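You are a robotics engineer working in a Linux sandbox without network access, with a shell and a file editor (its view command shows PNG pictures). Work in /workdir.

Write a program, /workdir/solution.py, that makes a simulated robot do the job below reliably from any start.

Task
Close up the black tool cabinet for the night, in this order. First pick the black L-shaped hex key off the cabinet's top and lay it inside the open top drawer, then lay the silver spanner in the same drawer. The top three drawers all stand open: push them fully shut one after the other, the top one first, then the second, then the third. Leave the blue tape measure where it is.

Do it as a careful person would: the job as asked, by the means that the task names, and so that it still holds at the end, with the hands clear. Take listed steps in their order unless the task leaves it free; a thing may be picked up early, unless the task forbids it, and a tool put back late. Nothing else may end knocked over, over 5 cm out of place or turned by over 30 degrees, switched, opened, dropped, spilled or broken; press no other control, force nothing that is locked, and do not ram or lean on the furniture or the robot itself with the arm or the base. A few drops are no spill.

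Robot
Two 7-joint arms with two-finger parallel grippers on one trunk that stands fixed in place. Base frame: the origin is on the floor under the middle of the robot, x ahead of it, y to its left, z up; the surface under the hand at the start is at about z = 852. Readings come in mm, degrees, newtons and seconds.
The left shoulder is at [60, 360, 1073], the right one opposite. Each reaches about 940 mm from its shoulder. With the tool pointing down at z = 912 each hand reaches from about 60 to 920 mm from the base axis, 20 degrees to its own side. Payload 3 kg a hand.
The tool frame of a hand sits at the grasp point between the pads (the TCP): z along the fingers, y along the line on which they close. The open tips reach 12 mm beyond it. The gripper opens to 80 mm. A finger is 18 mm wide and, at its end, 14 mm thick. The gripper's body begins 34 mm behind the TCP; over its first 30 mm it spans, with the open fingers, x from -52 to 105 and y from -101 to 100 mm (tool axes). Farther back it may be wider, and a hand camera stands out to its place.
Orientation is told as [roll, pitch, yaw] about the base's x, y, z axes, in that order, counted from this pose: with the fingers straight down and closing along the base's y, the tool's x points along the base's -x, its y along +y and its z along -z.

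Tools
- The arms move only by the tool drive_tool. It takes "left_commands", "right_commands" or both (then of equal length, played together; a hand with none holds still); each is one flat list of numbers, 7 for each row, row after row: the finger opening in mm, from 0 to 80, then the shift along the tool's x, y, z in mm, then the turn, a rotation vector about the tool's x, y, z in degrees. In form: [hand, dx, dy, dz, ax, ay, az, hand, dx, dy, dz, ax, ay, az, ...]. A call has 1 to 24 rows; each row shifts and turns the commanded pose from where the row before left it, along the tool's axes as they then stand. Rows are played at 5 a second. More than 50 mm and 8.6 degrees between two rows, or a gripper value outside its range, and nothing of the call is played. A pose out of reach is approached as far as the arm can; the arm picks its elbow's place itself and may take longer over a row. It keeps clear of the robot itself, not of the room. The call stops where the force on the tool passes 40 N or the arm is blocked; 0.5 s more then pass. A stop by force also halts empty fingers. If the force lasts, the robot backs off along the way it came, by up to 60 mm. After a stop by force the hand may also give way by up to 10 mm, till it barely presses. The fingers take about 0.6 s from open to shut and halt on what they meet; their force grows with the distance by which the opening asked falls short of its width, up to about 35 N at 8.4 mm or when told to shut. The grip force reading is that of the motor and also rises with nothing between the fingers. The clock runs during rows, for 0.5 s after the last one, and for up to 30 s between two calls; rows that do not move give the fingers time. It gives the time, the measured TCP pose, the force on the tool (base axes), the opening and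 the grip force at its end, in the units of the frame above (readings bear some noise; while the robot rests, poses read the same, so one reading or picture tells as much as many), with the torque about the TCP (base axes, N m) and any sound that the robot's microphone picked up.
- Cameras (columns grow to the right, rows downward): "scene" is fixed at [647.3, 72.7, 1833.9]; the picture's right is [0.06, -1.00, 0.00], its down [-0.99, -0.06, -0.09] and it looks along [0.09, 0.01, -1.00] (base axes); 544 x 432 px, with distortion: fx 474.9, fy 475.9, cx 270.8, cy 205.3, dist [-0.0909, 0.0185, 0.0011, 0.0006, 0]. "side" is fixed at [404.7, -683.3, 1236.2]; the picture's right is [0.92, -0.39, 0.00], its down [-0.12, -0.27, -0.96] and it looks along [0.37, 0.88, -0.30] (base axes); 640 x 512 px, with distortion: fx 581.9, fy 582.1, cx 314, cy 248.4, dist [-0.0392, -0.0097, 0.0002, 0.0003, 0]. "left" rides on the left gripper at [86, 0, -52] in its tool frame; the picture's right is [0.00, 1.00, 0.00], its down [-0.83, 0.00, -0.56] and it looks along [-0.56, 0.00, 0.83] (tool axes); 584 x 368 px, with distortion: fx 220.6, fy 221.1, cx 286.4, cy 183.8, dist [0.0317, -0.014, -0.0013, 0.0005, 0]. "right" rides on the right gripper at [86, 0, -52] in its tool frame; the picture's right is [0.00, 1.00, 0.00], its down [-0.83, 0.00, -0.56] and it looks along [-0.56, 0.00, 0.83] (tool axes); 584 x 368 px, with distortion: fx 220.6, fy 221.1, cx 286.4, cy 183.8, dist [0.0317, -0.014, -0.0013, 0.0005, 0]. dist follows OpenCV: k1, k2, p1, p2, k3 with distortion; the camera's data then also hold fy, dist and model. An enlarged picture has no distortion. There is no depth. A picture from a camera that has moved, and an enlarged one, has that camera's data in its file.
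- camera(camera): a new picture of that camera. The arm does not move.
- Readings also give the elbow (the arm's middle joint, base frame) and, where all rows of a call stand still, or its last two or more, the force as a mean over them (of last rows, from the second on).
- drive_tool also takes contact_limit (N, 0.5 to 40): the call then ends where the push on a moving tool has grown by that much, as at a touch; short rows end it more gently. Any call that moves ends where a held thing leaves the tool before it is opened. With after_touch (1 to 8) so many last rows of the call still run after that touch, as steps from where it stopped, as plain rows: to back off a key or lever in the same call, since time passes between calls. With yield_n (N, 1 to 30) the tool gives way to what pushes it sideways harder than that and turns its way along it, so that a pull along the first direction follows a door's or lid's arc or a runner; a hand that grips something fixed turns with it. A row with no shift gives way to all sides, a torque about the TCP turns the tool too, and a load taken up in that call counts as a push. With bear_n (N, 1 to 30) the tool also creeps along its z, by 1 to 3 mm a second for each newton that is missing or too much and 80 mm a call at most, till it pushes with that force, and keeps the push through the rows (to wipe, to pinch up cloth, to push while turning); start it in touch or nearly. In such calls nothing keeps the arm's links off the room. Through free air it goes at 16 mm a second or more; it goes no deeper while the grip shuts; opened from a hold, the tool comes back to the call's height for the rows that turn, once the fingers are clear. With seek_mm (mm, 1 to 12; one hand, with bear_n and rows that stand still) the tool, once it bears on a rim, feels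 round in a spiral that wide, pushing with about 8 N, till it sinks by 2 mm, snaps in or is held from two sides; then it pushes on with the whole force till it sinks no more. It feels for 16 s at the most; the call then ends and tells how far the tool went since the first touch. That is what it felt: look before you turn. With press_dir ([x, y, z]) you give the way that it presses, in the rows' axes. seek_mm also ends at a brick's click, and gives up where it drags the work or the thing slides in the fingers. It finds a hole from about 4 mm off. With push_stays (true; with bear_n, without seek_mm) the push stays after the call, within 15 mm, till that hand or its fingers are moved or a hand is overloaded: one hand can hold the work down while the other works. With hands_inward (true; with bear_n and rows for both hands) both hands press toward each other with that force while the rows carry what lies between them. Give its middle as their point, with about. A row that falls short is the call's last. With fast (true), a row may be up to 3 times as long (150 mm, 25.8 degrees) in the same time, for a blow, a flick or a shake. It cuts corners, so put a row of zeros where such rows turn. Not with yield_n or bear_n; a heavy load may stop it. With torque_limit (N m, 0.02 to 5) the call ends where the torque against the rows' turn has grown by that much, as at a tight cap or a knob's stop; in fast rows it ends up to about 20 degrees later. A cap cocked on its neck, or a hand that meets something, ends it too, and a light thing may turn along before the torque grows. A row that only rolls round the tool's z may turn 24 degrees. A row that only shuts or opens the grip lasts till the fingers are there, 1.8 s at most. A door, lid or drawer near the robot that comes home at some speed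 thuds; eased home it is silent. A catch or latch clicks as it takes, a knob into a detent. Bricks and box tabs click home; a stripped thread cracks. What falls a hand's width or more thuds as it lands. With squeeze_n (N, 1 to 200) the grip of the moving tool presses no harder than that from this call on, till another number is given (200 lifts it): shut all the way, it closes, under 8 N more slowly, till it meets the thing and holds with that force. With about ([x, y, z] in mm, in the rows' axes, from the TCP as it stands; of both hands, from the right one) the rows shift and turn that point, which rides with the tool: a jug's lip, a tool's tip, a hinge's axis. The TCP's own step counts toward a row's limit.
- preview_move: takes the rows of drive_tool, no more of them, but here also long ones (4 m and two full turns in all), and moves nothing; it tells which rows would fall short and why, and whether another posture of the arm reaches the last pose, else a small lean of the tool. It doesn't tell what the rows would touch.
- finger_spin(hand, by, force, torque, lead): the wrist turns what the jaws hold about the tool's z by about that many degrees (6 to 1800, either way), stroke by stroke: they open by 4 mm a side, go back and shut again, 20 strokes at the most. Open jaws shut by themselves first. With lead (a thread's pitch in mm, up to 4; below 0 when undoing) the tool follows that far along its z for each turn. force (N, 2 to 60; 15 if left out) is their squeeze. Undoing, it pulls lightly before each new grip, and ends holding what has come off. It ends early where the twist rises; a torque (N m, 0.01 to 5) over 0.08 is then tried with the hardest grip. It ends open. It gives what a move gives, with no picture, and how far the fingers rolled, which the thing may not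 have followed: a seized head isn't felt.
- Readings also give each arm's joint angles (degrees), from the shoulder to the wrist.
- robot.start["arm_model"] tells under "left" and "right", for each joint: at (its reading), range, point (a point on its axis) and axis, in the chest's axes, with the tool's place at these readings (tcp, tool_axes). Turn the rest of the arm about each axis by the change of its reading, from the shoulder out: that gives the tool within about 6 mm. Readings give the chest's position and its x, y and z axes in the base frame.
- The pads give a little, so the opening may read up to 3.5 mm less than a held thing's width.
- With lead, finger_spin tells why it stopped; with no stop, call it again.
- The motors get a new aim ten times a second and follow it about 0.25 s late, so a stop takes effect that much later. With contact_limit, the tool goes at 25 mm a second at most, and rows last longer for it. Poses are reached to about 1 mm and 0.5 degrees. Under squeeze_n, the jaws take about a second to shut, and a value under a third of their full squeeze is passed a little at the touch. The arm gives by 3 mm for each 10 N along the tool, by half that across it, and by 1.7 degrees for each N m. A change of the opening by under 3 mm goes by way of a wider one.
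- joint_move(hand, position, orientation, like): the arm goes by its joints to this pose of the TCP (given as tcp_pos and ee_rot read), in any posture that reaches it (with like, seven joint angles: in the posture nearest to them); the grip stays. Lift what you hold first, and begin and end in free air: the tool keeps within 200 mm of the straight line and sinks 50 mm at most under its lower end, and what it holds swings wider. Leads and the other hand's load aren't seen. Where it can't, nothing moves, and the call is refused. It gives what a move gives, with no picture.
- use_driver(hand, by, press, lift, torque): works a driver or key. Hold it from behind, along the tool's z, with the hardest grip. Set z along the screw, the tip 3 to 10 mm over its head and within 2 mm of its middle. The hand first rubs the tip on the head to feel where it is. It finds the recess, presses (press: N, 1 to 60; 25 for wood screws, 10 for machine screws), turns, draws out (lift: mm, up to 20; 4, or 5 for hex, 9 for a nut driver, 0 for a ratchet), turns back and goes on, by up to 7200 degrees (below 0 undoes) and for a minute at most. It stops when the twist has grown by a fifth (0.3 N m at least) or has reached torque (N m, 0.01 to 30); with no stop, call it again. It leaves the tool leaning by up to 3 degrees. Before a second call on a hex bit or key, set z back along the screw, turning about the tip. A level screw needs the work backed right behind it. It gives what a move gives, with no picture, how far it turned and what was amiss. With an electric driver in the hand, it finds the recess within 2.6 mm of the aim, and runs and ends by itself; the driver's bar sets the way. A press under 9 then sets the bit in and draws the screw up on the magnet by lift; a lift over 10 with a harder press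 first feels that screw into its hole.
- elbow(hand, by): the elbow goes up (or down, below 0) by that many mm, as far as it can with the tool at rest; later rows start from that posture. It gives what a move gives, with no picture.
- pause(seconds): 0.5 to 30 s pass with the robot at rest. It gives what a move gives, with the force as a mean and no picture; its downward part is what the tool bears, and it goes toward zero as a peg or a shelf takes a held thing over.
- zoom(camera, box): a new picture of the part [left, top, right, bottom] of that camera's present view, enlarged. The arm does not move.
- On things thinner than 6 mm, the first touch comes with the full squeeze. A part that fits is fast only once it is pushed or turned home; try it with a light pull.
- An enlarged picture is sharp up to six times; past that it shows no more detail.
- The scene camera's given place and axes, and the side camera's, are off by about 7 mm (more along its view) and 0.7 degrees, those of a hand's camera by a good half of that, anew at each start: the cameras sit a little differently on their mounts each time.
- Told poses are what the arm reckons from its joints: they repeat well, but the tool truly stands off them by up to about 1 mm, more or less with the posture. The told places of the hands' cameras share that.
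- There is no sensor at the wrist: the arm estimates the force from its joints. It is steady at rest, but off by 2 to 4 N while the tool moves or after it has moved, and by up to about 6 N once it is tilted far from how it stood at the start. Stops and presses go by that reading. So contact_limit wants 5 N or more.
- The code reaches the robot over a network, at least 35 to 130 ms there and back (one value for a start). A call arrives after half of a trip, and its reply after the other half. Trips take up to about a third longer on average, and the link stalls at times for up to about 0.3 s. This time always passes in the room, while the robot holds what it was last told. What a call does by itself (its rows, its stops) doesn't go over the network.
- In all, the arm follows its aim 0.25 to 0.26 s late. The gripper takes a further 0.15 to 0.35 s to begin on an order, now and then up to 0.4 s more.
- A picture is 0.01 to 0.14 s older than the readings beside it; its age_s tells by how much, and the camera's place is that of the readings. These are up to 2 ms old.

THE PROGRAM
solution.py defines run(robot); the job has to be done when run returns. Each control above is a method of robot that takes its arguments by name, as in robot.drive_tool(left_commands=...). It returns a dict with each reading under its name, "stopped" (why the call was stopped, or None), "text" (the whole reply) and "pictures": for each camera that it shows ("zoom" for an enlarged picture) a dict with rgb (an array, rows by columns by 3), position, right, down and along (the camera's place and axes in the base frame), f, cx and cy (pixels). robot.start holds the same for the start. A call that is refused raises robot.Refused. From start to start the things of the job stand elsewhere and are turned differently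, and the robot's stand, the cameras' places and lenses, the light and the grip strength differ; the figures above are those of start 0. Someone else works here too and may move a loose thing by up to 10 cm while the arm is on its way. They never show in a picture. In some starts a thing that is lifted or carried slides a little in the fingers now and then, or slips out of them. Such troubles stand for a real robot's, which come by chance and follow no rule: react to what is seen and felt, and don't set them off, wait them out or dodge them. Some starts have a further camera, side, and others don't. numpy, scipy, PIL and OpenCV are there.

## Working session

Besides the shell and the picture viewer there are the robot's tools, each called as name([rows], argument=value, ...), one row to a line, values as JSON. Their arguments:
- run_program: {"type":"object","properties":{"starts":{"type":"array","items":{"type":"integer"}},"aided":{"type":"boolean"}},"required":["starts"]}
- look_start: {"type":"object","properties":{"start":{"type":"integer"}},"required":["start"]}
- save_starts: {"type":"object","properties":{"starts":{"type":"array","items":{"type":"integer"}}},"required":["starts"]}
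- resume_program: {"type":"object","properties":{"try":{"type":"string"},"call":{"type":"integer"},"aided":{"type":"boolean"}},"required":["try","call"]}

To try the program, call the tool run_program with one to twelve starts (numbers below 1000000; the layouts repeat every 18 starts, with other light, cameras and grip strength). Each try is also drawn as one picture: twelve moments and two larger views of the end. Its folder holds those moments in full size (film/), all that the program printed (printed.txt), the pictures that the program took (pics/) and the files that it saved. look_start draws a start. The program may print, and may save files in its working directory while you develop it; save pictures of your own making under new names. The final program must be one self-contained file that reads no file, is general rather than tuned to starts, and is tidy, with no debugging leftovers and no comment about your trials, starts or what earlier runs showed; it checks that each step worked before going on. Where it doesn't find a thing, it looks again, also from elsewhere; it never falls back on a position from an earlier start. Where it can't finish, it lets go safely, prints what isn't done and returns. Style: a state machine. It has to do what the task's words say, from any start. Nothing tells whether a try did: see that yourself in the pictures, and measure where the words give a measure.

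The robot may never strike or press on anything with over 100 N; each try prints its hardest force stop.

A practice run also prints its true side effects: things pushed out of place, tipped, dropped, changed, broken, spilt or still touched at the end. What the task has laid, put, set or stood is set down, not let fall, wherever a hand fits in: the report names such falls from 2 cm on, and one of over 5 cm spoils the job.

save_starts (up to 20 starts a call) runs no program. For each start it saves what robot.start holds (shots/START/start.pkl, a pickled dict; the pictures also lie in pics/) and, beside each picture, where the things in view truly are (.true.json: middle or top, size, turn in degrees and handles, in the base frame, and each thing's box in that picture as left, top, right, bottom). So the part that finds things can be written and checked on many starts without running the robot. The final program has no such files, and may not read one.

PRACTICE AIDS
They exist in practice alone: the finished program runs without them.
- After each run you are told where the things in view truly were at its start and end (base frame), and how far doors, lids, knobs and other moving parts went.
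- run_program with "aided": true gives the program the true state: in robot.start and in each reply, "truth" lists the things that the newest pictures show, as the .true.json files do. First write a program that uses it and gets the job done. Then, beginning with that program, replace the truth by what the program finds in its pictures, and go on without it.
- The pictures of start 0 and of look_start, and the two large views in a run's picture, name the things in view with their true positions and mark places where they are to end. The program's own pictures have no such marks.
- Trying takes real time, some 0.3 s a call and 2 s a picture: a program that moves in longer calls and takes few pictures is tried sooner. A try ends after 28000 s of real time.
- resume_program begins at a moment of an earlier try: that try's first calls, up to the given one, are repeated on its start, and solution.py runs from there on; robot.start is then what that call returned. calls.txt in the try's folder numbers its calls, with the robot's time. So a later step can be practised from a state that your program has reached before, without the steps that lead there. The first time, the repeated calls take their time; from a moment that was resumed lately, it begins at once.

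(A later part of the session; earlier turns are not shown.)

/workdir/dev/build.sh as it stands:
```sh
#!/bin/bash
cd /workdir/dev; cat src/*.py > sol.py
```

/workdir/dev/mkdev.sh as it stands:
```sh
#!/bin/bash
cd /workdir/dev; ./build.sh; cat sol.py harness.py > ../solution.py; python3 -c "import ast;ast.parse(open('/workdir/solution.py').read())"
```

```bash
cd /workdir/dev; ./mkdev.sh
```

```text
(no output)
```

run_program(starts=[0,1,2,3,4,5], aided=true)

```text
start 0: the program ran to its end; ended at 268 s after 160 calls; force stops 0; side effects: none; picture: runs/007_start0/film.png
truly, at the start (base frame, mm): large hex key middle [691.0, 276.0, 965.0], turned -129.0 degrees; top tool cabinet drawer inside top [764.0, 57.0, 852.0], turned -45.0 degrees; spanner middle [897.0, 154.0, 964.0], turned 87.0 degrees; top tool cabinet drawer middle [701.0, -6.0, 872.0], slid to 220.0 (shut 0.0, open 375.0); second tool cabinet drawer middle [786.0, 79.0, 779.0], slid to 100.0 (shut 0.0, open 375.0); third tool cabinet drawer middle [786.0, 79.0, 685.0], slid to 100.0 (shut 0.0, open 375.0); tape measure middle [803.0, 371.0, 993.0], turned -135.0 degrees
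truly, at the end (base frame, mm): large hex key middle [765.0, 259.0, 857.0], turned -123.0 degrees; spanner middle [814.0, 166.0, 856.0], turned 82.0 degrees; top tool cabinet drawer middle [856.0, 150.0, 872.0], slid to -0.0 (shut 0.0, open 375.0); second tool cabinet drawer middle [856.0, 150.0, 779.0], slid to -0.0 (shut 0.0, open 375.0); third tool cabinet drawer middle [856.0, 150.0, 685.0], slid to -0.0 (shut 0.0, open 375.0); lid middle [286.0, 753.0, 1186.0], turned -45.0 degrees; hand cleaner tub middle [286.0, 753.0, 1142.0], turned -45.0 degrees
truly, parts that move: top tool cabinet drawer slides from 0 (shut) to 375 (open) mm: 220 at the start, -0 to 220 on the way, -0 at the end; second tool cabinet drawer slides from 0 (shut) to 375 (open) mm: 100 at the start, -0 to 100 on the way, -0 at the end; third tool cabinet drawer slides from 0 (shut) to 375 (open) mm: 100 at the start, -0 to 100 on the way, -0 at the end; fourth tool cabinet drawer slides from 0 (shut) to 375 (open) mm: 0 at the start, 0 to 0 on the way, 0 at the end; fifth tool cabinet drawer slides from 0 (shut) to 375 (open) mm: 0 at the start, 0 to 0 on the way, 0 at the end
Done: both tools lie in the top drawer and the drawers are shut.
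LOCA SURV SEEK APPR AIM PINC CARR LAY CONF APPR AIM SLID AIM APPR AIM PINC CARR LAY CONF SHUT SHUT SHUT INSP

start 1: the program ran to its end; ended at 242 s after 141 calls; force stops 0; side effects: none; picture: runs/007_start1/film.png
truly, at the start (base frame, mm): large hex key middle [855.0, 169.0, 965.0], turned -53.0 degrees; top tool cabinet drawer inside top [731.0, 50.0, 852.0], turned -90.0 degrees; spanner middle [812.0, -130.0, 964.0], turned 68.0 degrees; top tool cabinet drawer middle [641.0, 50.0, 872.0], slid to 220.0 (shut 0.0, open 375.0); second tool cabinet drawer middle [761.0, 50.0, 779.0], slid to 100.0 (shut 0.0, open 375.0); third tool cabinet drawer middle [761.0, 50.0, 685.0], slid to 100.0 (shut 0.0, open 375.0)
truly, at the end (base frame, mm): large hex key middle [901.0, 175.0, 857.0], turned -30.0 degrees; top tool cabinet drawer inside top [951.0, 50.0, 852.0], turned -90.0 degrees; spanner middle [857.0, -110.0, 856.0], turned 43.0 degrees; top tool cabinet drawer middle [861.0, 50.0, 872.0], slid to -0.0 (shut 0.0, open 375.0); second tool cabinet drawer middle [861.0, 50.0, 779.0], slid to -0.0 (shut 0.0, open 375.0); third tool cabinet drawer middle [861.0, 50.0, 685.0], slid to -0.0 (shut 0.0, open 375.0)
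truly, parts that move: top tool cabinet drawer slides from 0 (shut) to 375 (open) mm: 220 at the start, -0 to 220 on the way, -0 at the end; second tool cabinet drawer slides from 0 (shut) to 375 (open) mm: 100 at the start, -0 to 100 on the way, -0 at the end; third tool cabinet drawer slides from 0 (shut) to 375 (open) mm: 100 at the start, -0 to 100 on the way, -0 at the end; fourth tool cabinet drawer slides from 0 (shut) to 375 (open) mm: 0 at the start, 0 to 0 on the way, 0 at the end; fifth tool cabinet drawer slides from 0 (shut) to 375 (open) mm: 0 at the start, 0 to 0 on the way, 0 at the end
Done: both tools lie in the top drawer and the drawers are shut.
LOCA SURV SEEK APPR AIM PINC CARR LAY CONF APPR AIM PINC CARR LAY CONF SHUT SHUT SHUT INSP

start 2: the program ran to its end; ended at 331 s after 206 calls; force stops 0; side effects: none; picture: runs/007_start2/film.png
truly, at the start (base frame, mm): large hex key middle [743.0, 147.0, 965.0], turned -59.0 degrees; top tool cabinet drawer inside top [681.0, -100.0, 852.0], turned -90.0 degrees; spanner middle [916.0, -33.0, 964.0], turned 9.0 degrees; top tool cabinet drawer middle [591.0, -100.0, 872.0], slid to 220.0 (shut 0.0, open 375.0)
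truly, at the end (base frame, mm): large hex key middle [825.0, 79.0, 857.0], turned -12.0 degrees; spanner middle [807.0, -100.0, 856.0], turned 43.0 degrees; top tool cabinet drawer middle [811.0, -100.0, 872.0], slid to -0.0 (shut 0.0, open 375.0); second tool cabinet drawer middle [811.0, -100.0, 779.0], slid to -0.0 (shut 0.0, open 375.0); third tool cabinet drawer middle [811.0, -100.0, 685.0], slid to -0.0 (shut 0.0, open 375.0)
truly, parts that move: top tool cabinet drawer slides from 0 (shut) to 375 (open) mm: 220 at the start, -0 to 220 on the way, -0 at the end; second tool cabinet drawer slides from 0 (shut) to 375 (open) mm: 100 at the start, -0 to 100 on the way, -0 at the end; third tool cabinet drawer slides from 0 (shut) to 375 (open) mm: 100 at the start, -0 to 100 on the way, -0 at the end
Done: both tools lie in the top drawer and the drawers are shut.
LOCA SURV SEEK APPR AIM AIM PINC CARR LAY CONF APPR AIM SLID AIM APPR AIM PINC CARR LAY CONF SHUT SHUT SHUT INSP

start 3: the program ran to its end; ended at 458 s after 285 calls; force stops 0; side effects: none; picture: runs/007_start3/film.png
truly, at the start (base frame, mm): large hex key middle [918.0, 264.0, 965.0], turned 133.0 degrees; top tool cabinet drawer inside top [781.0, 0.0, 852.0], turned -90.0 degrees; spanner middle [857.0, -38.0, 964.0], turned 112.0 degrees; top tool cabinet drawer middle [691.0, 0.0, 872.0], slid to 220.0 (shut 0.0, open 375.0); second tool cabinet drawer middle [811.0, 0.0, 779.0], slid to 100.0 (shut 0.0, open 375.0); third tool cabinet drawer middle [811.0, 0.0, 685.0], slid to 100.0 (shut 0.0, open 375.0)
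truly, at the end (base frame, mm): large hex key middle [925.0, 142.0, 857.0], turned 168.0 degrees; spanner middle [913.0, -159.0, 856.0], turned 43.0 degrees; top tool cabinet drawer middle [911.0, 0.0, 872.0], slid to -0.0 (shut 0.0, open 375.0); second tool cabinet drawer middle [911.0, 0.0, 779.0], slid to -0.0 (shut 0.0, open 375.0); third tool cabinet drawer middle [911.0, 0.0, 685.0], slid to -0.0 (shut 0.0, open 375.0)
truly, parts that move: top tool cabinet drawer slides from 0 (shut) to 375 (open) mm: 220 at the start, -0 to 220 on the way, -0 at the end; second tool cabinet drawer slides from 0 (shut) to 375 (open) mm: 100 at the start, -0 to 100 on the way, -0 at the end; third tool cabinet drawer slides from 0 (shut) to 375 (open) mm: 100 at the start, -0 to 100 on the way, -0 at the end
Done: both tools lie in the top drawer and the drawers are shut.
LOCA SURV SEEK APPR AIM AIM AIM AIM AIM SLID AIM APPR AIM AIM PINC CARR LAY RECO APPR AIM PINC CARR LAY CONF APPR AIM SLID AIM APPR AIM SLID AIM SLID AIM APPR AIM PINC CARR LAY CONF SHUT SHUT SHUT INSP

start 4: the program ran to its end; ended at 243 s after 152 calls; force stops 0; side effects: none; picture: runs/007_start4/film.png
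truly, at the start (base frame, mm): large hex key middle [770.0, 107.0, 965.0], turned 108.0 degrees; top tool cabinet drawer inside top [681.0, 0.0, 852.0], turned -90.0 degrees; spanner middle [876.0, -46.0, 964.0], turned -33.0 degrees; top tool cabinet drawer middle [591.0, 0.0, 872.0], slid to 220.0 (shut 0.0, open 375.0); tape measure middle [901.0, 50.0, 993.0], turned 180.0 degrees
truly, at the end (base frame, mm): large hex key middle [826.0, 98.0, 857.0], turned 169.0 degrees; spanner middle [808.0, -122.0, 856.0], turned -36.0 degrees; top tool cabinet drawer middle [811.0, 0.0, 872.0], slid to -0.0 (shut 0.0, open 375.0); second tool cabinet drawer middle [711.0, 0.0, 779.0], slid to 100.0 (shut 0.0, open 375.0); third tool cabinet drawer middle [711.0, 0.0, 685.0], slid to 100.0 (shut 0.0, open 375.0)
truly, parts that move: top tool cabinet drawer slides from 0 (shut) to 375 (open) mm: 220 at the start, -0 to 220 on the way, -0 at the end; second tool cabinet drawer slides from 0 (shut) to 375 (open) mm: 100 at the start, 100 to 100 on the way, 100 at the end; third tool cabinet drawer slides from 0 (shut) to 375 (open) mm: 100 at the start, 100 to 100 on the way, 100 at the end
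Not done: the second drawer isn't shut; the third drawer isn't shut.
LOCA SURV SEEK APPR AIM AIM PINC CARR LAY CONF APPR AIM SLID AIM APPR AIM PINC CARR LAY CONF SHUT SHUT GIVE

start 5: the program ran to its end; ended at 182 s after 117 calls; force stops 0; side effects: none; picture: runs/007_start5/film.png
truly, at the start (base frame, mm): large hex key middle [687.0, -612.0, 965.0], turned 178.0 degrees; top tool cabinet drawer inside top [482.0, -482.0, 852.0], turned -135.0 degrees; spanner middle [400.0, -608.0, 964.0], turned -129.0 degrees; top tool cabinet drawer middle [418.0, -418.0, 872.0], slid to 220.0 (shut 0.0, open 375.0); second tool cabinet drawer middle [503.0, -503.0, 779.0], slid to 100.0 (shut 0.0, open 375.0); third tool cabinet drawer middle [503.0, -503.0, 685.0], slid to 100.0 (shut 0.0, open 375.0); tape measure middle [596.0, -720.0, 993.0], turned 135.0 degrees
truly, at the end (base frame, mm): large hex key middle [683.0, -481.0, 857.0], turned 146.0 degrees; spanner middle [571.0, -554.0, 856.0], turned 165.0 degrees; top tool cabinet drawer middle [574.0, -574.0, 872.0], slid to -0.0 (shut 0.0, open 375.0); second tool cabinet drawer middle [503.0, -503.0, 779.0], slid to 100.0 (shut 0.0, open 375.0); tape measure middle [596.0, -720.0, 993.0], turned 135.0 degrees; steel sample plate middle [411.0, -552.0, 760.0], turned -130.0 degrees
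truly, parts that move: top tool cabinet drawer slides from 0 (shut) to 375 (open) mm: 220 at the start, -0 to 220 on the way, -0 at the end; second tool cabinet drawer slides from 0 (shut) to 375 (open) mm: 100 at the start, 100 to 100 on the way, 100 at the end; third tool cabinet drawer slides from 0 (shut) to 375 (open) mm: 100 at the start, 100 to 100 on the way, 100 at the end
Not done: the second drawer isn't shut; the third drawer isn't shut.
LOCA SURV SEEK APPR AIM PINC CARR LAY CONF APPR AIM PINC CARR LAY CONF SHUT SHUT GIVE
```

```bash
cd /workdir/runs; ls; for s in 4 5; do echo "--- $s"; awk '/== SHUT/{f=1} f' 007_start$s/log.txt | cut -c1-200; done
```

```text
002_start3
003_start0
006_start1
007_start0
007_start1
007_start2
007_start3
007_start4
007_start5
--- 4
== SHUT t202 call130
  PUSH Push(hand='right', drawer=0, b=np.float64(100.0), yaw=0.0, pitches=(-35.0, -35.0), length=np.float64(252.48674528741938), cost=np.float64(15.176162424998012), swivel=0.0) [-46.8 100.0 916.7 0.0
  #131 t205 r 3 p[-92.5 -119.4 1003.8 -35.8 0.0] F[1 1 1] g0.0 q[25 9 -0 117 0 54 60]   
  #132 t206 r J p[-161.3 -47.2 1038.6 -24.0 -0.1] F[1 1 1] g0.0 q[30 3 5 120 -0 57 58] dq[-5 -0 5 0 -0 -0 0]  
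  #133 t208 r J p[-230.5 27.3 1074.7 -11.8 -0.2] F[1 1 1] g0.0 q[34 -0 10 118 -0 62 56] dq[-10 -0 10 0 -0 -0 0]  
  #134 t209 r J p[-299.2 99.8 1110.1 -0.2 -0.2] F[-0 0 1] g0.0 q[39 0 16 113 -0 67 55] dq[-16 -0 16 0 -0 -0 0]  
  #135 t210 r J p[-299.0 99.6 1013.2 -0.2 -17.7] F[-0 0 1] g0.0 q[41 2 17 128 -23 43 74] dq[-19 0 19 0 -1 0 1]  
  #136 t212 r J p[-298.8 99.4 916.4 -0.0 -35.2] F[1 1 1] g0.0 q[78 12 -20 132 -59 30 110] dq[-2 -0 2 -0 -1 1 1]  
  #139 t223 r 17 p[-68.1 100.2 916.6 0.1 -34.9] F[-4 -2 2] g0.0 q[55 33 -16 105 -41 22 79]   
  #140 t228 r 22 p[-47.4 100.6 917.5 -0.1 -34.9] F[-2 -0 0] g0.0 q[53 35 -15 101 -39 23 76]  stopped in row 21 (right hand): F changed by as much as was asked ['heard: click']
  #142 t232 r 6 p[-118.0 100.4 916.2 -0.1 -35.1] F[-1 0 1] g0.0 q[61 28 -19 112 -46 22 87]   
== SHUT t233 call143
  #144 pic13 camera scene
  OPENING 1 102.5649988910365
  PUSH None []
== GIVE_UP t233 call144
  #145 t234 r J p[-147.6 11.0 957.0 -4.2 -30.3] F[0 1 1] g0.0 q[58 12 -19 128 -44 24 82] dq[0 0 -0 0 -1 -1 1]  
  #146 t236 r J p[-177.2 -78.8 997.7 -8.5 -24.9] F[-0 0 2] g0.0 q[29 -4 5 141 -34 29 70] dq[-1 -0 1 0 0 -0 -0]  
  #147 t237 r J p[-208.1 -168.4 1039.3 -12.8 -20.3] F[0 0 -0] g0.0 q[22 -21 5 150 -19 36 54] dq[1 -0 -1 0 -1 -0 0]  
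  #148 t238 r J p[-237.3 -257.9 1079.8 -17.2 -15.3] F[0 1 0] g0.0 q[14 -34 3 154 -9 48 39] dq[-1 -0 1 0 0 -0 -0]  
  #149 t239 r J p[-267.3 -347.7 1120.9 -21.7 -10.0] F[1 0 -0] g0.0 q[2 -43 1 152 -4 62 26] dq[-0 -0 0 0 0 -0 -0]  
  #150 t241 r J p[-297.2 -437.0 1162.7 -25.7 -5.2] F[1 1 0] g0.0 q[-13 -45 -0 146 -1 74 12] dq[0 -0 -0 0 -0 -0 -0]  
  #151 t242 r J p[-327.0 -527.0 1203.5 -29.9 -0.1] F[0 1 1] g0.0 q[-29 -40 -1 136 -0 84 0] dq[1 -0 -1 0 -0 -0 0]  
Not done: the second drawer isn't shut; the third drawer isn't shut.
--- 5
== SHUT t130 call86
  PUSH Push(hand='left', drawer=0, b=np.float64(100.0), yaw=0.0, pitches=(-25.0, -35.0), length=np.float64(251.13147526836318), cost=np.float64(21.5916956089862), swivel=0.0) [-46.8 100.0 916.7 0.0 -3
  #87 t132 r J p[-100.0 -42.0 1072.4 24.8 13.3] F[-1 0 -1] g79.6 q[-14 -31 -1 147 1 78 6] dq[0 -0 -1 0 -0 -0 0]  
  #88 t133 r J p[-74.2 -83.3 1137.5 20.2 6.7] F[0 0 0] g79.6 q[-22 -37 0 142 0 82 3] dq[-0 -0 0 0 -0 0 0]  
  #89 t134 r J p[-49.3 -124.0 1202.7 15.3 0.0] F[1 1 1] g79.6 q[-29 -40 -1 136 -0 84 1] dq[1 0 -1 -0 -0 -0 1]  
  #91 t137 l 3 p[-806.5 617.4 1203.0 75.5 0.1] F[1 1 -1] g0.0 q[-29 -40 -1 136 -0 84 0]   
  #92 t138 l J p[-733.6 543.3 1190.0 64.8 0.2] F[0 2 -1] g0.0 q[-12 -47 0 142 -0 85 7] dq[0 0 0 -0 -0 0 0]  
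  #93 t140 l J p[-661.1 469.2 1175.9 54.0 0.0] F[0 1 0] g0.0 q[7 -49 0 145 0 84 15] dq[-1 -0 0 0 0 -0 -0]  
  #94 t141 l J p[-588.1 395.5 1163.0 43.1 0.2] F[-1 1 -0] g0.0 q[27 -44 -1 144 -0 80 24] dq[1 0 -1 -0 -0 0 0]  
  #95 t142 l J p[-515.6 321.7 1149.8 32.4 0.2] F[1 1 -0] g0.0 q[39 -33 1 139 1 74 26] dq[-2 -0 1 -0 1 0 -1]  
  #96 t143 l J p[-442.6 247.5 1136.6 21.6 -0.0] F[1 1 -0] g0.0 q[49 -19 2 129 0 70 26] dq[-2 -0 2 0 0 0 -0]  
  #97 t145 l J p[-370.5 174.4 1122.7 10.7 -0.1] F[2 1 0] g0.0 q[52 -5 6 116 0 68 23] dq[-6 -0 6 0 0 -0 -0]  
  #98 t147 l J p[-297.2 99.9 1109.9 -0.0 -0.0] F[0 1 -1] g0.0 q[61 12 2 97 -1 71 18] dq[-2 -0 2 -0 -1 0 0]  
  #99 t149 l J p[-296.6 100.1 1014.1 -0.0 -12.6] F[0 1 0] g0.0 q[62 11 2 117 -7 41 23] dq[-4 0 4 0 -1 -0 1]  
  #100 t150 l J p[-296.9 100.5 919.4 -0.1 -24.7] F[1 1 1] g0.0 q[75 19 -13 127 -17 11 34] dq[-2 -0 2 -0 -1 0 1]  
  #103 t161 l 17 p[-67.4 99.9 917.0 -0.1 -35.1] F[-5 3 1] g0.0 q[63 52 -6 75 -11 20 25]   
  #104 t166 l 22 p[-45.6 99.9 917.0 0.1 -34.9] F[-1 1 0] g0.0 q[62 57 -5 65 -10 24 23]  stopped in row 21 (left hand): F changed by as much as was asked ['heard: click']
  #106 t169 l 6 p[-115.7 100.0 916.5 0.1 -35.2] F[1 1 1] g0.0 q[66 44 -9 91 -13 12 28]   
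== SHUT t170 call107
  #108 pic9 camera scene
  OPENING 1 102.16884746060342
  PUSH None []
== GIVE_UP t170 call108
  #109 t172 l J p[-202.3 164.8 952.1 9.3 -31.1] F[1 2 2] g0.0 q[68 26 -14 113 -21 14 40] dq[0 0 -0 0 -1 -1 1]  
  #110 t173 l J p[-288.4 230.0 988.8 18.9 -26.5] F[1 0 1] g0.0 q[60 8 -9 129 -27 20 48] dq[-1 -0 1 0 -1 -0 0]  
  #111 t174 l J p[-374.9 294.3 1024.3 28.3 -22.1] F[0 1 1] g0.0 q[41 -9 5 142 -20 28 45] dq[-0 -0 1 0 0 -0 -0]  
  #112 t175 l J p[-461.3 358.8 1059.9 37.9 -17.7] F[1 1 -0] g0.0 q[34 -26 4 152 -11 39 38] dq[-0 -0 0 0 0 -0 0]  
  #113 t176 l J p[-548.3 423.7 1095.2 47.0 -13.5] F[1 1 -1] g0.0 q[25 -41 1 156 -7 53 31] dq[1 -0 -1 0 -1 -0 0]  
  #114 t178 l J p[-634.5 488.1 1131.6 56.6 -9.0] F[1 1 0] g0.0 q[8 -49 1 154 -2 67 21] dq[-0 -0 0 0 0 -0 -0]  
  #115 t179 l J p[-720.2 553.2 1167.3 66.0 -4.4] F[1 1 0] g0.0 q[-11 -48 -0 147 -1 77 10] dq[0 0 -0 -0 -0 -0 0]  
  #116 t180 l J p[-806.5 617.8 1202.9 75.8 0.0] F[-0 -0 -0] g0.0 q[-29 -40 -1 136 -0 84 0] dq[1 0 -1 0 -0 -0 0]  
Not done: the second drawer isn't shut; the third drawer isn't shut.
```

```bash
cd /workdir/runs; grep -v "^  #.* [lr] " 007_start3/log.txt | cut -c1-170
```

```text
== LOCATE t0 call0
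  #9 pic0 camera scene
  OPENING 0 237.0
  CAB [-2.6 -10.7 0.3 3.5] doubt [8.0 9.1 0.5 2.9] [67] [0.0 0.6 11.3 -0.2 -0.2 0.1]
== SURVEY t12 call9
  #16 pic1 camera left
  CAB [0.1 -3.0 0.0 0.6] doubt [1.3 5.1 0.3 1.6] [23, 21] [2.6 -1.3 -3.1 -0.2 0.1 -0.0]
== SEEK t23 call16
  #23 pic2 zoom scene
  FIND tape measure s1.5 [281 50] 180 z960 err[0.9 3.3] 0.0
  FIND spanner s3.3 [78 -37] 113 z960 err[-2.4 0.4] 0.8
  FIND hex key s4.3 [184 237] 133 z960 err[-3.1 5.6] 0.1
== APPROACH t32 call23
  PLAN SLIDE left [153 269 984 -182 40] sw0.0 open0.0 cost40 -> [89 254 984 -182 40] n1 1.1s
== AIM t47 call31
  #32 pic3 camera left
  CAB [0.3 -0.4 0.1 0.4] doubt [1.2 1.1 0.2 1.5] [19, 10] [2.5 -1.3 -2.8 -0.1 0.0 -0.1]
  FIND tape measure s1.1 [278 52] 182 z960 err[3.7 -2.5] 2.1
  FIND spanner s0.1 [216 130] 240 z960 err[100.4 -189.4] 127.8
  FIND hex key s1.5 [189 238] 138 z960 err[-3.5 2.2] 4.6
  PLAN SLIDE left [155 268 984 -192 40] sw-15.0 open0.0 cost39 -> [88 254 984 -192 40] n1 1.1s
  #37 pic4 camera left
  HAS_LEFT True hex key s1.5 [189 238] 138 z960 err[-3.5 2.2] 4.6
== AIM t60 call40
  #41 pic5 camera left
  CAB [0.2 -0.2 0.1 0.9] doubt [1.0 0.9 0.2 1.4] [24, 10] [2.4 -1.3 -2.7 -0.2 -0.0 -0.2]
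  FIND tape measure s1.0 [252 90] 122 z960 err[29.4 -40.2] -57.9
  FIND spanner s0.1 [217 131] 240 z960 err[101.2 -190.3] 128.0
  FIND hex key s2.7 [190 236] 133 z960 err[-4.6 0.0] 0.4
  PLAN SLIDE left [159 268 984 -182 40] sw0.0 open0.0 cost42 -> [89 254 984 -182 40] n1 1.4s
  #46 pic6 camera left
  HAS_LEFT True hex key s2.7 [190 236] 133 z960 err[-4.6 0.0] 0.4
== AIM t74 call49
  #50 pic7 camera left
  CAB [0.2 -0.1 0.1 0.8] doubt [1.0 0.8 0.2 1.4] [19, 9] [2.3 -1.2 -2.6 -0.2 -0.0 -0.2]
  FIND tape measure s1.3 [284 52] 6 z960 err[-2.1 -2.7] -173.9
  FIND spanner s0.1 [110 315] 184 z960 err[314.2 -160.2] 72.5
  FIND hex key s1.2 [189 239] 138 z960 err[-3.0 1.8] 4.8
  PLAN SLIDE left [155 269 984 -192 40] sw-15.0 open0.0 cost39 -> [88 254 984 -192 40] n1 1.0s
  #55 pic8 camera left
  HAS_LEFT True hex key s1.2 [189 239] 138 z960 err[-3.0 1.8] 4.8
== AIM t87 call58
  #59 pic9 camera left
  CAB [0.2 -0.0 0.0 0.7] doubt [0.9 0.8 0.2 1.4] [24, 10] [2.3 -1.4 -2.7 -0.2 -0.0 -0.2]
  FIND tape measure s1.0 [250 90] 116 z960 err[32.3 -40.1] -64.0
  FIND spanner s0.1 [217 131] 240 z960 err[101.3 -190.5] 127.7
  FIND hex key s2.7 [189 237] 133 z960 err[-4.3 0.0] 0.5
  PLAN SLIDE left [158 269 984 -182 40] sw0.0 open0.0 cost42 -> [89 254 984 -182 40] n1 1.0s
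  #64 pic10 camera left
  HAS_LEFT True hex key s2.7 [189 237] 133 z960 err[-4.3 0.0] 0.5
== AIM t99 call67
  #68 pic11 camera left
  CAB [0.2 -0.0 0.0 0.6] doubt [0.8 0.7 0.2 1.4] [19, 9] [2.3 -1.3 -2.7 -0.1 -0.0 -0.2]
  FIND tape measure s1.3 [286 52] 6 z960 err[-3.7 -2.6] -174.0
  FIND spanner s0.1 [146 316] 179 z960 err[301.3 -193.4] 67.2
  FIND hex key s2.0 [189 236] 133 z960 err[-4.7 0.0] 0.4
  PLAN SLIDE left [158 268 984 -182 40] sw0.0 open0.0 cost42 -> [89 254 984 -182 40] n1 1.0s
== SLIDE t107 call72
  TOUCH 0.6 F[-0.3 0.1 0.4]
== AIM t124 call81
  #82 pic12 camera left
  CAB [0.2 -0.0 -0.0 0.4] doubt [0.8 0.7 0.2 1.4] [20, 10] [2.4 -1.3 -2.8 -0.1 -0.0 -0.1]
  FIND None
  FIND spanner s0.2 [194 98] 64 z960 err[81.7 -160.2] -47.8
  FIND hex key s1.3 [118 226] 139 z960 err[-3.4 1.9] 4.9
  PLAN pick left [85 255 973 -41 -10] sw0.0 open35.0 cost21 -> [-63 160 865 -18 -10] n3 0.7s
== APPROACH t124 call82
  PLAN pick left [85 255 973 -41 -10] sw0.0 open35.0 cost21 -> [-63 160 865 -18 -10] n3 0.6s
== AIM t137 call90
  #91 pic13 camera left
  CAB [-0.7 0.2 -0.1 1.1] doubt [0.7 0.7 0.2 1.3] [26, 7] [2.4 -1.5 -2.7 -0.3 0.0 -0.1]
  FIND tape measure s1.5 [282 52] 186 z960 err[0.1 -2.2] 5.9
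  FIND spanner s0.1 [91 278] 320 z960 err[284.3 -131.2] -152.6
  FIND hex key s3.0 [112 232] 135 z960 err[6.3 0.0] 0.4
  PLAN pick left [81 264 973 -45 -10] sw0.0 open35.0 cost20 -> [-64 160 865 -18 -10] n3 0.5s
  #96 pic14 camera left
  HAS_LEFT True hex key s3.0 [112 232] 135 z960 err[6.3 0.0] 0.4
== AIM t149 call99
  #100 pic15 camera left
  CAB [-0.6 0.2 -0.1 1.7] doubt [0.7 0.6 0.2 1.2] [26, 7] [2.6 -1.5 -2.7 -0.3 -0.1 -0.2]
  FIND tape measure s1.5 [284 51] 186 z960 err[-1.5 -0.9] 5.9
  FIND spanner s0.2 [91 229] 135 z960 err[243.1 -111.3] 23.3
  FIND hex key s2.8 [113 231] 134 z960 err[4.8 0.1] 0.2
  PLAN pick left [82 262 973 -46 -10] sw0.0 open35.0 cost19 -> [-64 160 865 -18 -10] n3 0.6s
== PINCH t156 call104
  TOUCH 0.5 F[-0.2 1.2 -0.6]
== CARRY t165 call110
== LAY t171 call114
  TOUCH 12.8 F[-1.0 0.6 2.2]
== RECOVER t180 call117
  #122 pic16 camera left
  FIND hex key s4.7 [-26 146] 167 z852 err[6.0 -0.4] 0.1
== APPROACH t188 call122
  PLAN pick left [-68 156 864 -13 0] sw0.0 open35.0 cost5 -> [-71 160 864 -12 0] n3 0.2s
== AIM t191 call124
  #125 pic17 camera left
  CAB [-0.6 0.2 -0.1 1.7] doubt [0.7 0.6 0.1 1.2] [7, 26] [2.6 -1.5 -2.7 -0.3 -0.1 -0.2]
  FIND hex key s4.5 [-26 146] 167 z852 err[6.8 -0.0] -0.1
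  PLAN pick left [-69 156 864 -13 0] sw0.0 open35.0 cost5 -> [-71 160 864 -12 0] n3 0.3s
  #130 pic18 camera left
  HAS_LEFT False hex key s4.5 [-26 146] 167 z852 err[6.8 -0.0] -0.1
== PINCH t197 call130
  TOUCH 0.6 F[1.1 1.1 1.0]
== CARRY t206 call136
== LAY t213 call139
  TOUCH 1.5 F[-0.5 1.8 0.3]
== CONFIRM t233 call148
  #149 pic19 camera left
  FIND hex key s4.2 [-28 151] 168 z852 err[7.6 -0.3] 0.3
== APPROACH t233 call149
  PLAN SLIDE right [78 -37 984 158 40] sw0.0 open0.0 cost56 -> [49 -211 984 133 40] n1 0.5s
== AIM t252 call162
  #163 pic20 camera right
  CAB [-0.1 -0.2 0.0 1.8] doubt [0.5 0.5 0.1 1.2] [26, 7] [0.2 -0.2 11.1 0.0 0.1 0.1]
  FIND None
  FIND spanner s3.2 [80 -39] 112 z960 err[-1.5 -0.9] 0.3
  PLAN SLIDE right [79 -39 984 157 40] sw0.0 open0.0 cost57 -> [49 -211 984 132 40] n1 0.5s
  #168 pic21 camera right
  HAS_LEFT False spanner s3.2 [80 -39] 112 z960 err[-1.5 -0.9] 0.3
== SLIDE t259 call168
  TOUCH -3.1 F[-2.0 2.8 0.5]
== AIM t281 call178
  #179 pic22 camera right
  CAB [-0.1 -0.2 0.0 1.9] doubt [0.5 0.5 0.1 1.2] [26, 3] [0.0 -0.3 10.9 -0.1 0.0 0.1]
  FIND None
  FIND spanner s3.0 [52 -208] 98 z960 err[-0.6 -0.2] -0.1
  PLAN SLIDE right [54 -204 983 68 -20] sw0.0 open0.0 cost26 -> [73 -209 983 43 -20] n1 1.3s
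== APPROACH t281 call179
  PLAN SLIDE right [54 -204 983 68 -20] sw0.0 open0.0 cost26 -> [73 -209 983 43 -20] n1 0.7s
== AIM t289 call184
  #185 pic23 camera right
  CAB [-0.4 0.1 -0.0 1.8] doubt [0.5 0.5 0.1 1.2] [18, 11] [-0.3 -0.2 11.4 -0.3 0.1 0.1]
  FIND tape measure s1.3 [282 48] 170 z960 err[-0.2 2.0] -10.0
  FIND spanner s2.9 [52 -208] 98 z960 err[0.6 0.4] 0.2
  PLAN SLIDE right [54 -203 983 68 -20] sw0.0 open0.0 cost26 -> [73 -209 983 43 -20] n1 0.7s
  #190 pic24 camera right
  HAS_LEFT False spanner s2.9 [52 -208] 98 z960 err[0.6 0.4] 0.2
== SLIDE t296 call190
  TOUCH -3.1 F[0.8 0.9 3.3]
== AIM t313 call199
  #200 pic25 camera right
  CAB [-0.5 0.1 -0.0 1.7] doubt [0.5 0.5 0.1 1.2] [18, 18] [-0.2 -0.2 11.2 -0.3 -0.0 0.0]
  FIND tape measure s1.4 [286 50] 168 z960 err[-3.0 0.6] -12.0
  FIND spanner s2.9 [69 -211] 89 z960 err[-0.2 0.5] 0.2
  PLAN SLIDE right [71 -208 983 59 -20] sw0.0 open0.0 cost31 -> [52 -208 983 59 -20] n1 0.6s
  #205 pic26 camera right
  HAS_LEFT False spanner s2.9 [69 -211] 89 z960 err[-0.2 0.5] 0.2
== SLIDE t320 call205
  TOUCH -3.2 F[0.5 0.0 0.6]
== AIM t335 call214
  #215 pic27 camera right
  CAB [-0.5 0.1 -0.0 1.7] doubt [0.5 0.5 0.1 1.2] [24, 10] [-0.2 0.5 11.4 -0.3 -0.1 -0.1]
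  FIND tape measure s1.3 [287 52] 170 z960 err[-4.5 -2.4] -10.0
  FIND spanner s3.1 [53 -212] 84 z960 err[1.4 -0.3] -0.2
  PLAN pick right [53 -212 974 84 -15] sw0.0 open33.0 cost34 -> [-87 -160 866 42 -15] n3 0.5s
== APPROACH t335 call215
  PLAN pick right [53 -212 974 84 -15] sw0.0 open33.0 cost34 -> [-87 -160 866 42 -15] n3 0.5s
== AIM t339 call217
  #218 pic28 camera right
  CAB [-0.4 0.1 -0.0 1.9] doubt [0.4 0.5 0.1 1.1] [23, 24] [-0.5 0.3 11.3 -0.3 0.0 0.0]
  FIND None
  FIND spanner s2.9 [53 -212] 84 z960 err[0.9 0.0] -0.4
  PLAN pick right [53 -212 974 84 -15] sw0.0 open33.0 cost33 -> [-87 -160 866 42 -15] n3 0.2s
  #223 pic29 camera right
  HAS_LEFT False spanner s2.9 [53 -212] 84 z960 err[0.9 0.0] -0.4
== PINCH t345 call223
  TOUCH 0.3 F[0.7 0.6 0.0]
== CARRY t354 call229
== LAY t360 call233
  TOUCH 3.4 F[-1.1 -0.8 0.6]
== CONFIRM t380 call242
  #243 pic30 camera right
  FIND spanner s2.0 [-88 -160] 43 z852 err[-1.3 0.2] 0.0
  FIND None
== SHUT t380 call243
  PUSH Push(hand='right', drawer=0, b=np.float64(50.0), yaw=0.0, pitches=(-35.0, -35.0), length=np.float64(251.8739705674644), cost=np.float64(13.135412861233323), swivel
== SHUT t410 call256
  #257 pic31 camera scene
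  OPENING 1 102.51094698850613
  PUSH Push(hand='right', drawer=1, b=np.float64(0.0), yaw=0.0, pitches=(-35.0, -45.0), length=np.float64(132.51094698850613), cost=np.float64(14.615756851168374), swivel
== SHUT t428 call266
  #267 pic32 camera scene
  OPENING 2 100.92383108885547
  PUSH Push(hand='right', drawer=2, b=np.float64(50.0), yaw=0.0, pitches=(-35.0, -45.0), length=np.float64(130.92383108885548), cost=np.float64(17.20778059772499), swivel
== INSPECT t446 call276
  #285 pic33 camera scene
  OPENING 0 0.0
  OPENING 1 0.0
  OPENING 2 0.0
Done: both tools lie in the top drawer and the drawers are shut.
```

```bash
cd /workdir/runs; awk '/== PINCH t156/{f=1} /== APPROACH t188/{f=0} f' 007_start3/log.txt | cut -c1-260; for s in 0 2 4; do echo "--- $s"; grep -E "^==|FIND (hex|span)|PLAN|HAS_LEFT|TOUCH" 007_start$s/log.txt | grep -v "spanner s0\.\|key s0\." | cut -c1-130; done
```

```text
== PINCH t156 call104
  #105 t158 l 5 p[82.4 262.8 978.4 -45.6 -10.2] F[-0 1 0] g35.4 q[5 52 0 55 7 65 -42]   
  #106 t161 l 16 p[81.9 262.8 973.8 -45.5 -9.8] F[-0 1 -0] g35.2 q[5 53 0 54 7 66 -42]  stopped in row 12 (left hand): F changed by as much as was asked 
  TOUCH 0.5 F[-0.2 1.2 -0.6]
  #108 t163 l 1 p[82.0 262.0 975.0 -46.1 -10.2] F[-0 0 -2] g35.4 q[5 52 0 55 7 65 -43]   
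  #109 t164 l 3 p[81.8 262.0 974.9 -46.1 -10.2] F[-0 0 -2] g7.8 q[5 52 0 56 7 65 -43]   
== CARRY t165 call110
  #111 t167 l 6 p[81.9 262.8 1005.3 -45.7 -10.2] F[0 1 -0] g7.8 q[5 52 0 52 7 69 -42]   
  #112 t169 l J p[8.6 211.9 1004.7 -32.1 -10.3] F[2 1 -0] g7.8 q[10 33 1 84 4 54 -23] dq[0 -0 -1 0 0 -0 -0]  
  #113 t170 l J p[-64.1 160.7 1005.5 -18.1 -10.1] F[0 1 -0] g7.8 q[18 22 -2 101 1 47 -2] dq[2 0 -2 0 1 -0 -1]  
== LAY t171 call114
  #115 t175 l 18 p[-64.9 159.9 935.6 -17.7 -10.0] F[0 -1 1] g7.8 q[18 27 -1 104 2 39 -2]   
  #116 t179 l 17 p[-64.9 160.2 878.2 -17.7 -10.1] F[-1 1 2] g0.0 q[18 33 -1 105 2 32 -2]  stopped in row 17 (left hand): the held thing left the tool 
  TOUCH 12.8 F[-1.0 0.6 2.2]
== RECOVER t180 call117
  #118 t182 l 3 p[-65.0 160.2 878.2 -17.7 -10.1] F[-1 1 2] g31.0 q[18 33 -1 105 2 32 -2]   
  #119 t184 l 9 p[-77.5 164.6 976.1 -17.7 -10.0] F[0 2 -2] g31.0 q[18 22 -1 106 1 42 -2]   
  #120 t186 l 3 p[-77.7 164.2 975.9 -17.7 -10.0] F[-0 1 0] g80.0 q[18 22 -1 106 1 42 -1]   
  #122 pic16 camera left
  FIND hex key s4.7 [-26 146] 167 z852 err[6.0 -0.4] 0.1
--- 0
== LOCATE t0 call0
== SURVEY t13 call9
== SEEK t20 call14
  FIND spanner s3.0 [164 -25] 42 z960 err[1.0 2.2] -0.1
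  FIND hex key s1.7 [156 229] 189 z960 err[-4.0 1.2] 3.4
== APPROACH t26 call19
  PLAN pick left [122 223 972 9 0] sw30.0 open35.0 cost14 -> [-70 160 864 12 0] n3 1.0s
== AIM t35 call23
  FIND hex key s3.5 [146 227] 186 z960 err[7.0 0.7] -0.6
  PLAN pick left [112 224 972 6 0] sw30.0 open35.0 cost14 -> [-70 160 864 12 0] n3 0.9s
  HAS_LEFT False hex key s3.5 [146 227] 186 z960 err[7.0 0.7] -0.6
== PINCH t42 call29
  TOUCH 0.3 F[-0.9 0.1 0.6]
== CARRY t51 call35
== LAY t58 call39
  TOUCH 1.7 F[-1.2 0.6 0.5]
== CONFIRM t78 call48
  FIND hex key s2.8 [-24 171] 192 z852 err[-6.5 -0.0] 0.3
== APPROACH t78 call49
  PLAN SLIDE left [163 -25 984 -198 40] sw0.0 open0.0 cost37 -> [128 69 984 -198 40] n1 0.9s
== AIM t94 call60
  FIND spanner s3.1 [164 -26] 42 z960 err[-1.2 0.0] -0.5
  PLAN SLIDE left [163 -26 984 -198 40] sw0.0 open0.0 cost38 -> [128 69 984 -198 40] n1 1.0s
  HAS_LEFT False spanner s3.1 [164 -26] 42 z960 err[-1.2 0.0] -0.5
== SLIDE t102 call66
  TOUCH -2.6 F[-0.1 2.5 1.2]
== AIM t120 call75
  FIND spanner s3.0 [130 67] 33 z960 err[-1.2 -0.4] -0.1
  PLAN pick left [130 67 972 -147 0] sw15.0 open39.0 cost22 -> [-108 40 864 -144 0] n3 0.9s
== APPROACH t120 call76
  PLAN pick left [130 67 972 -147 0] sw15.0 open39.0 cost22 -> [-108 40 864 -144 0] n3 0.9s
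== AIM t127 call79
  FIND spanner s1.5 [129 67] 33 z960 err[-1.6 -0.2] 0.1
  PLAN pick left [129 67 972 -147 0] sw15.0 open39.0 cost21 -> [-108 40 864 -144 0] n3 0.5s
  HAS_LEFT False spanner s1.5 [129 67] 33 z960 err[-1.6 -0.2] 0.1
== PINCH t133 call85
  TOUCH 0.5 F[-1.6 1.1 0.5]
== CARRY t142 call91
== LAY t147 call95
  TOUCH 1.7 F[-1.4 1.0 0.4]
== CONFIRM t168 call104
  FIND spanner s1.4 [-110 39] 37 z852 err[-3.0 -1.0] 0.3
== SHUT t168 call105
== SHUT t200 call120
== SHUT t235 call141
== INSPECT t255 call151
--- 2
== LOCATE t0 call0
== SURVEY t12 call10
== SEEK t23 call17
  FIND spanner s3.0 [238 66] 9 z960 err[1.9 -2.2] -0.0
  FIND hex key s3.7 [22 278] 300 z960 err[3.5 -0.9] -1.6
== APPROACH t32 call24
  PLAN pick left [50 229 972 -60 0] sw0.0 open29.0 cost16 -> [-70 160 864 -12 0] n3 1.3s
== AIM t42 call30
  FIND hex key s2.9 [24 277] 301 z960 err[4.1 0.7] -0.1
  PLAN pick left [52 229 972 -59 0] sw0.0 open35.0 cost15 -> [-70 160 864 -12 0] n3 0.7s
  HAS_LEFT True hex key s2.9 [24 277] 301 z960 err[4.1 0.7] -0.1
== AIM t55 call39
  FIND hex key s3.0 [24 278] 301 z960 err[2.9 1.0] 0.0
  PLAN pick left [53 230 972 -59 0] sw0.0 open35.0 cost15 -> [-70 160 864 -12 0] n3 0.8s
== PINCH t62 call44
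  TOUCH 0.4 F[-0.3 -1.0 -0.8]
== CARRY t71 call50
== LAY t77 call54
  TOUCH 1.6 F[0.2 -0.3 -0.7]
== CONFIRM t97 call63
  FIND hex key s6.1 [-127 172] 348 z852 err[1.2 1.4] 0.3
== APPROACH t97 call64
  PLAN SLIDE right [198 59 984 204 40] sw0.0 open0.0 cost42 -> [89 -42 984 204 40] n1 1.1s
== AIM t119 call78
  FIND spanner s2.9 [236 67] 9 z960 err[0.1 0.2] 0.2
  PLAN SLIDE right [197 60 984 204 40] sw0.0 open0.0 cost42 -> [89 -42 984 204 40] n1 1.3s
  HAS_LEFT False spanner s2.9 [236 67] 9 z960 err[0.1 0.2] 0.2
== SLIDE t126 call84
  TOUCH -2.3 F[-1.5 0.4 3.6]
== AIM t147 call94
  FIND spanner s2.7 [128 -32] 12 z960 err[-1.2 -0.6] -0.4
  PLAN pick right [128 -32 973 12 -5] sw0.0 open39.0 cost19 -> [-93 0 865 42 -5] n3 1.6s
== APPROACH t147 call95
  PLAN pick right [128 -32 973 12 -5] sw0.0 open39.0 cost19 -> [-93 0 865 42 -5] n3 1.6s
== AIM t163 call103
  FIND spanner s3.0 [130 -32] 12 z960 err[0.6 -0.5] -0.5
  PLAN pick right [130 -32 973 12 -5] sw0.0 open39.0 cost20 -> [-92 0 865 42 -5] n3 0.3s
  HAS_LEFT False spanner s3.0 [130 -32] 12 z960 err[0.6 -0.5] -0.5
== PINCH t170 call109
  TOUCH 0.2 F[0.6 -1.4 0.2]
== CARRY t179 call115
== LAY t185 call119
  TOUCH 1.5 F[0.7 -1.3 0.6]
== CONFIRM t205 call128
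  FIND spanner s2.6 [-94 -0] 43 z852 err[0.4 -0.1] -0.4
== SHUT t205 call129
== SHUT t234 call142
== SHUT t276 call169
== INSPECT t310 call190
--- 4
== LOCATE t0 call0
== SURVEY t13 call10
== SEEK t24 call17
  FIND spanner s2.1 [198 -46] 327 z960 err[4.4 -5.2] 0.0
  FIND hex key s3.0 [121 64] 108 z960 err[-6.8 5.4] 0.4
== APPROACH t33 call24
  PLAN pick left [107 106 973 -72 -5] sw0.0 open35.0 cost10 -> [-69 80 865 -18 -5] n3 0.6s
== AIM t45 call31
  FIND spanner s2.7 [198 -47] 327 z960 err[3.6 -1.7] 0.4
  FIND hex key s3.3 [122 75] 108 z960 err[6.5 -0.3] 0.5
  PLAN pick left [108 116 972 -72 0] sw0.0 open35.0 cost10 -> [-72 120 864 -12 0] n3 0.5s
  HAS_LEFT True hex key s3.3 [122 75] 108 z960 err[6.5 -0.3] 0.5
== AIM t57 call40
  FIND spanner s1.9 [198 -47] 327 z960 err[3.2 -1.9] 0.1
  FIND hex key s3.1 [121 74] 108 z960 err[7.1 -0.2] 0.5
  PLAN pick left [108 116 972 -72 0] sw0.0 open35.0 cost10 -> [-72 120 864 -12 0] n3 0.5s
== PINCH t63 call45
  TOUCH 0.3 F[1.5 0.6 -0.3]
== CARRY t72 call51
== LAY t79 call55
  TOUCH 1.7 F[0.9 0.2 0.2]
== CONFIRM t98 call64
  FIND hex key s4.0 [-28 110] 169 z852 err[6.4 0.4] 0.0
== APPROACH t98 call65
  PLAN SLIDE right [189 -40 984 192 30] sw0.0 open0.0 cost31 -> [99 -131 984 192 30] n1 1.3s
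== AIM t119 call79
  FIND spanner s3.2 [196 -44] 327 z960 err[-0.3 -0.4] -0.0
  PLAN SLIDE right [187 -37 984 192 30] sw0.0 open0.0 cost31 -> [99 -131 984 192 30] n1 1.1s
  HAS_LEFT False spanner s3.2 [196 -44] 327 z960 err[-0.3 -0.4] -0.0
== SLIDE t127 call85
  TOUCH -1.7 F[0.0 1.1 1.8]
== AIM t147 call94
  FIND spanner s2.9 [112 -134] 342 z960 err[-0.5 -0.2] 0.6
  PLAN pick right [112 -134 972 -18 0] sw0.0 open39.0 cost15 -> [-92 -120 864 -36 0] n3 0.8s
== APPROACH t147 call95
  PLAN pick right [112 -134 972 -18 0] sw0.0 open39.0 cost15 -> [-92 -120 864 -36 0] n3 0.8s
== AIM t162 call104
  FIND spanner s2.6 [114 -135] 343 z960 err[2.2 -1.4] 0.6
  PLAN pick right [114 -135 972 -17 0] sw0.0 open39.0 cost15 -> [-92 -120 864 -36 0] n3 0.4s
  HAS_LEFT False spanner s2.6 [114 -135] 343 z960 err[2.2 -1.4] 0.6
== PINCH t168 call110
  TOUCH 1.0 F[0.8 0.7 1.0]
== CARRY t176 call116
== LAY t182 call120
  TOUCH 2.0 F[0.3 0.6 0.7]
== CONFIRM t202 call129
  FIND spanner s2.1 [-95 -121] 323 z852 err[-0.2 -2.7] -0.6
== SHUT t202 call130
== SHUT t233 call143
== GIVE_UP t233 call144
```

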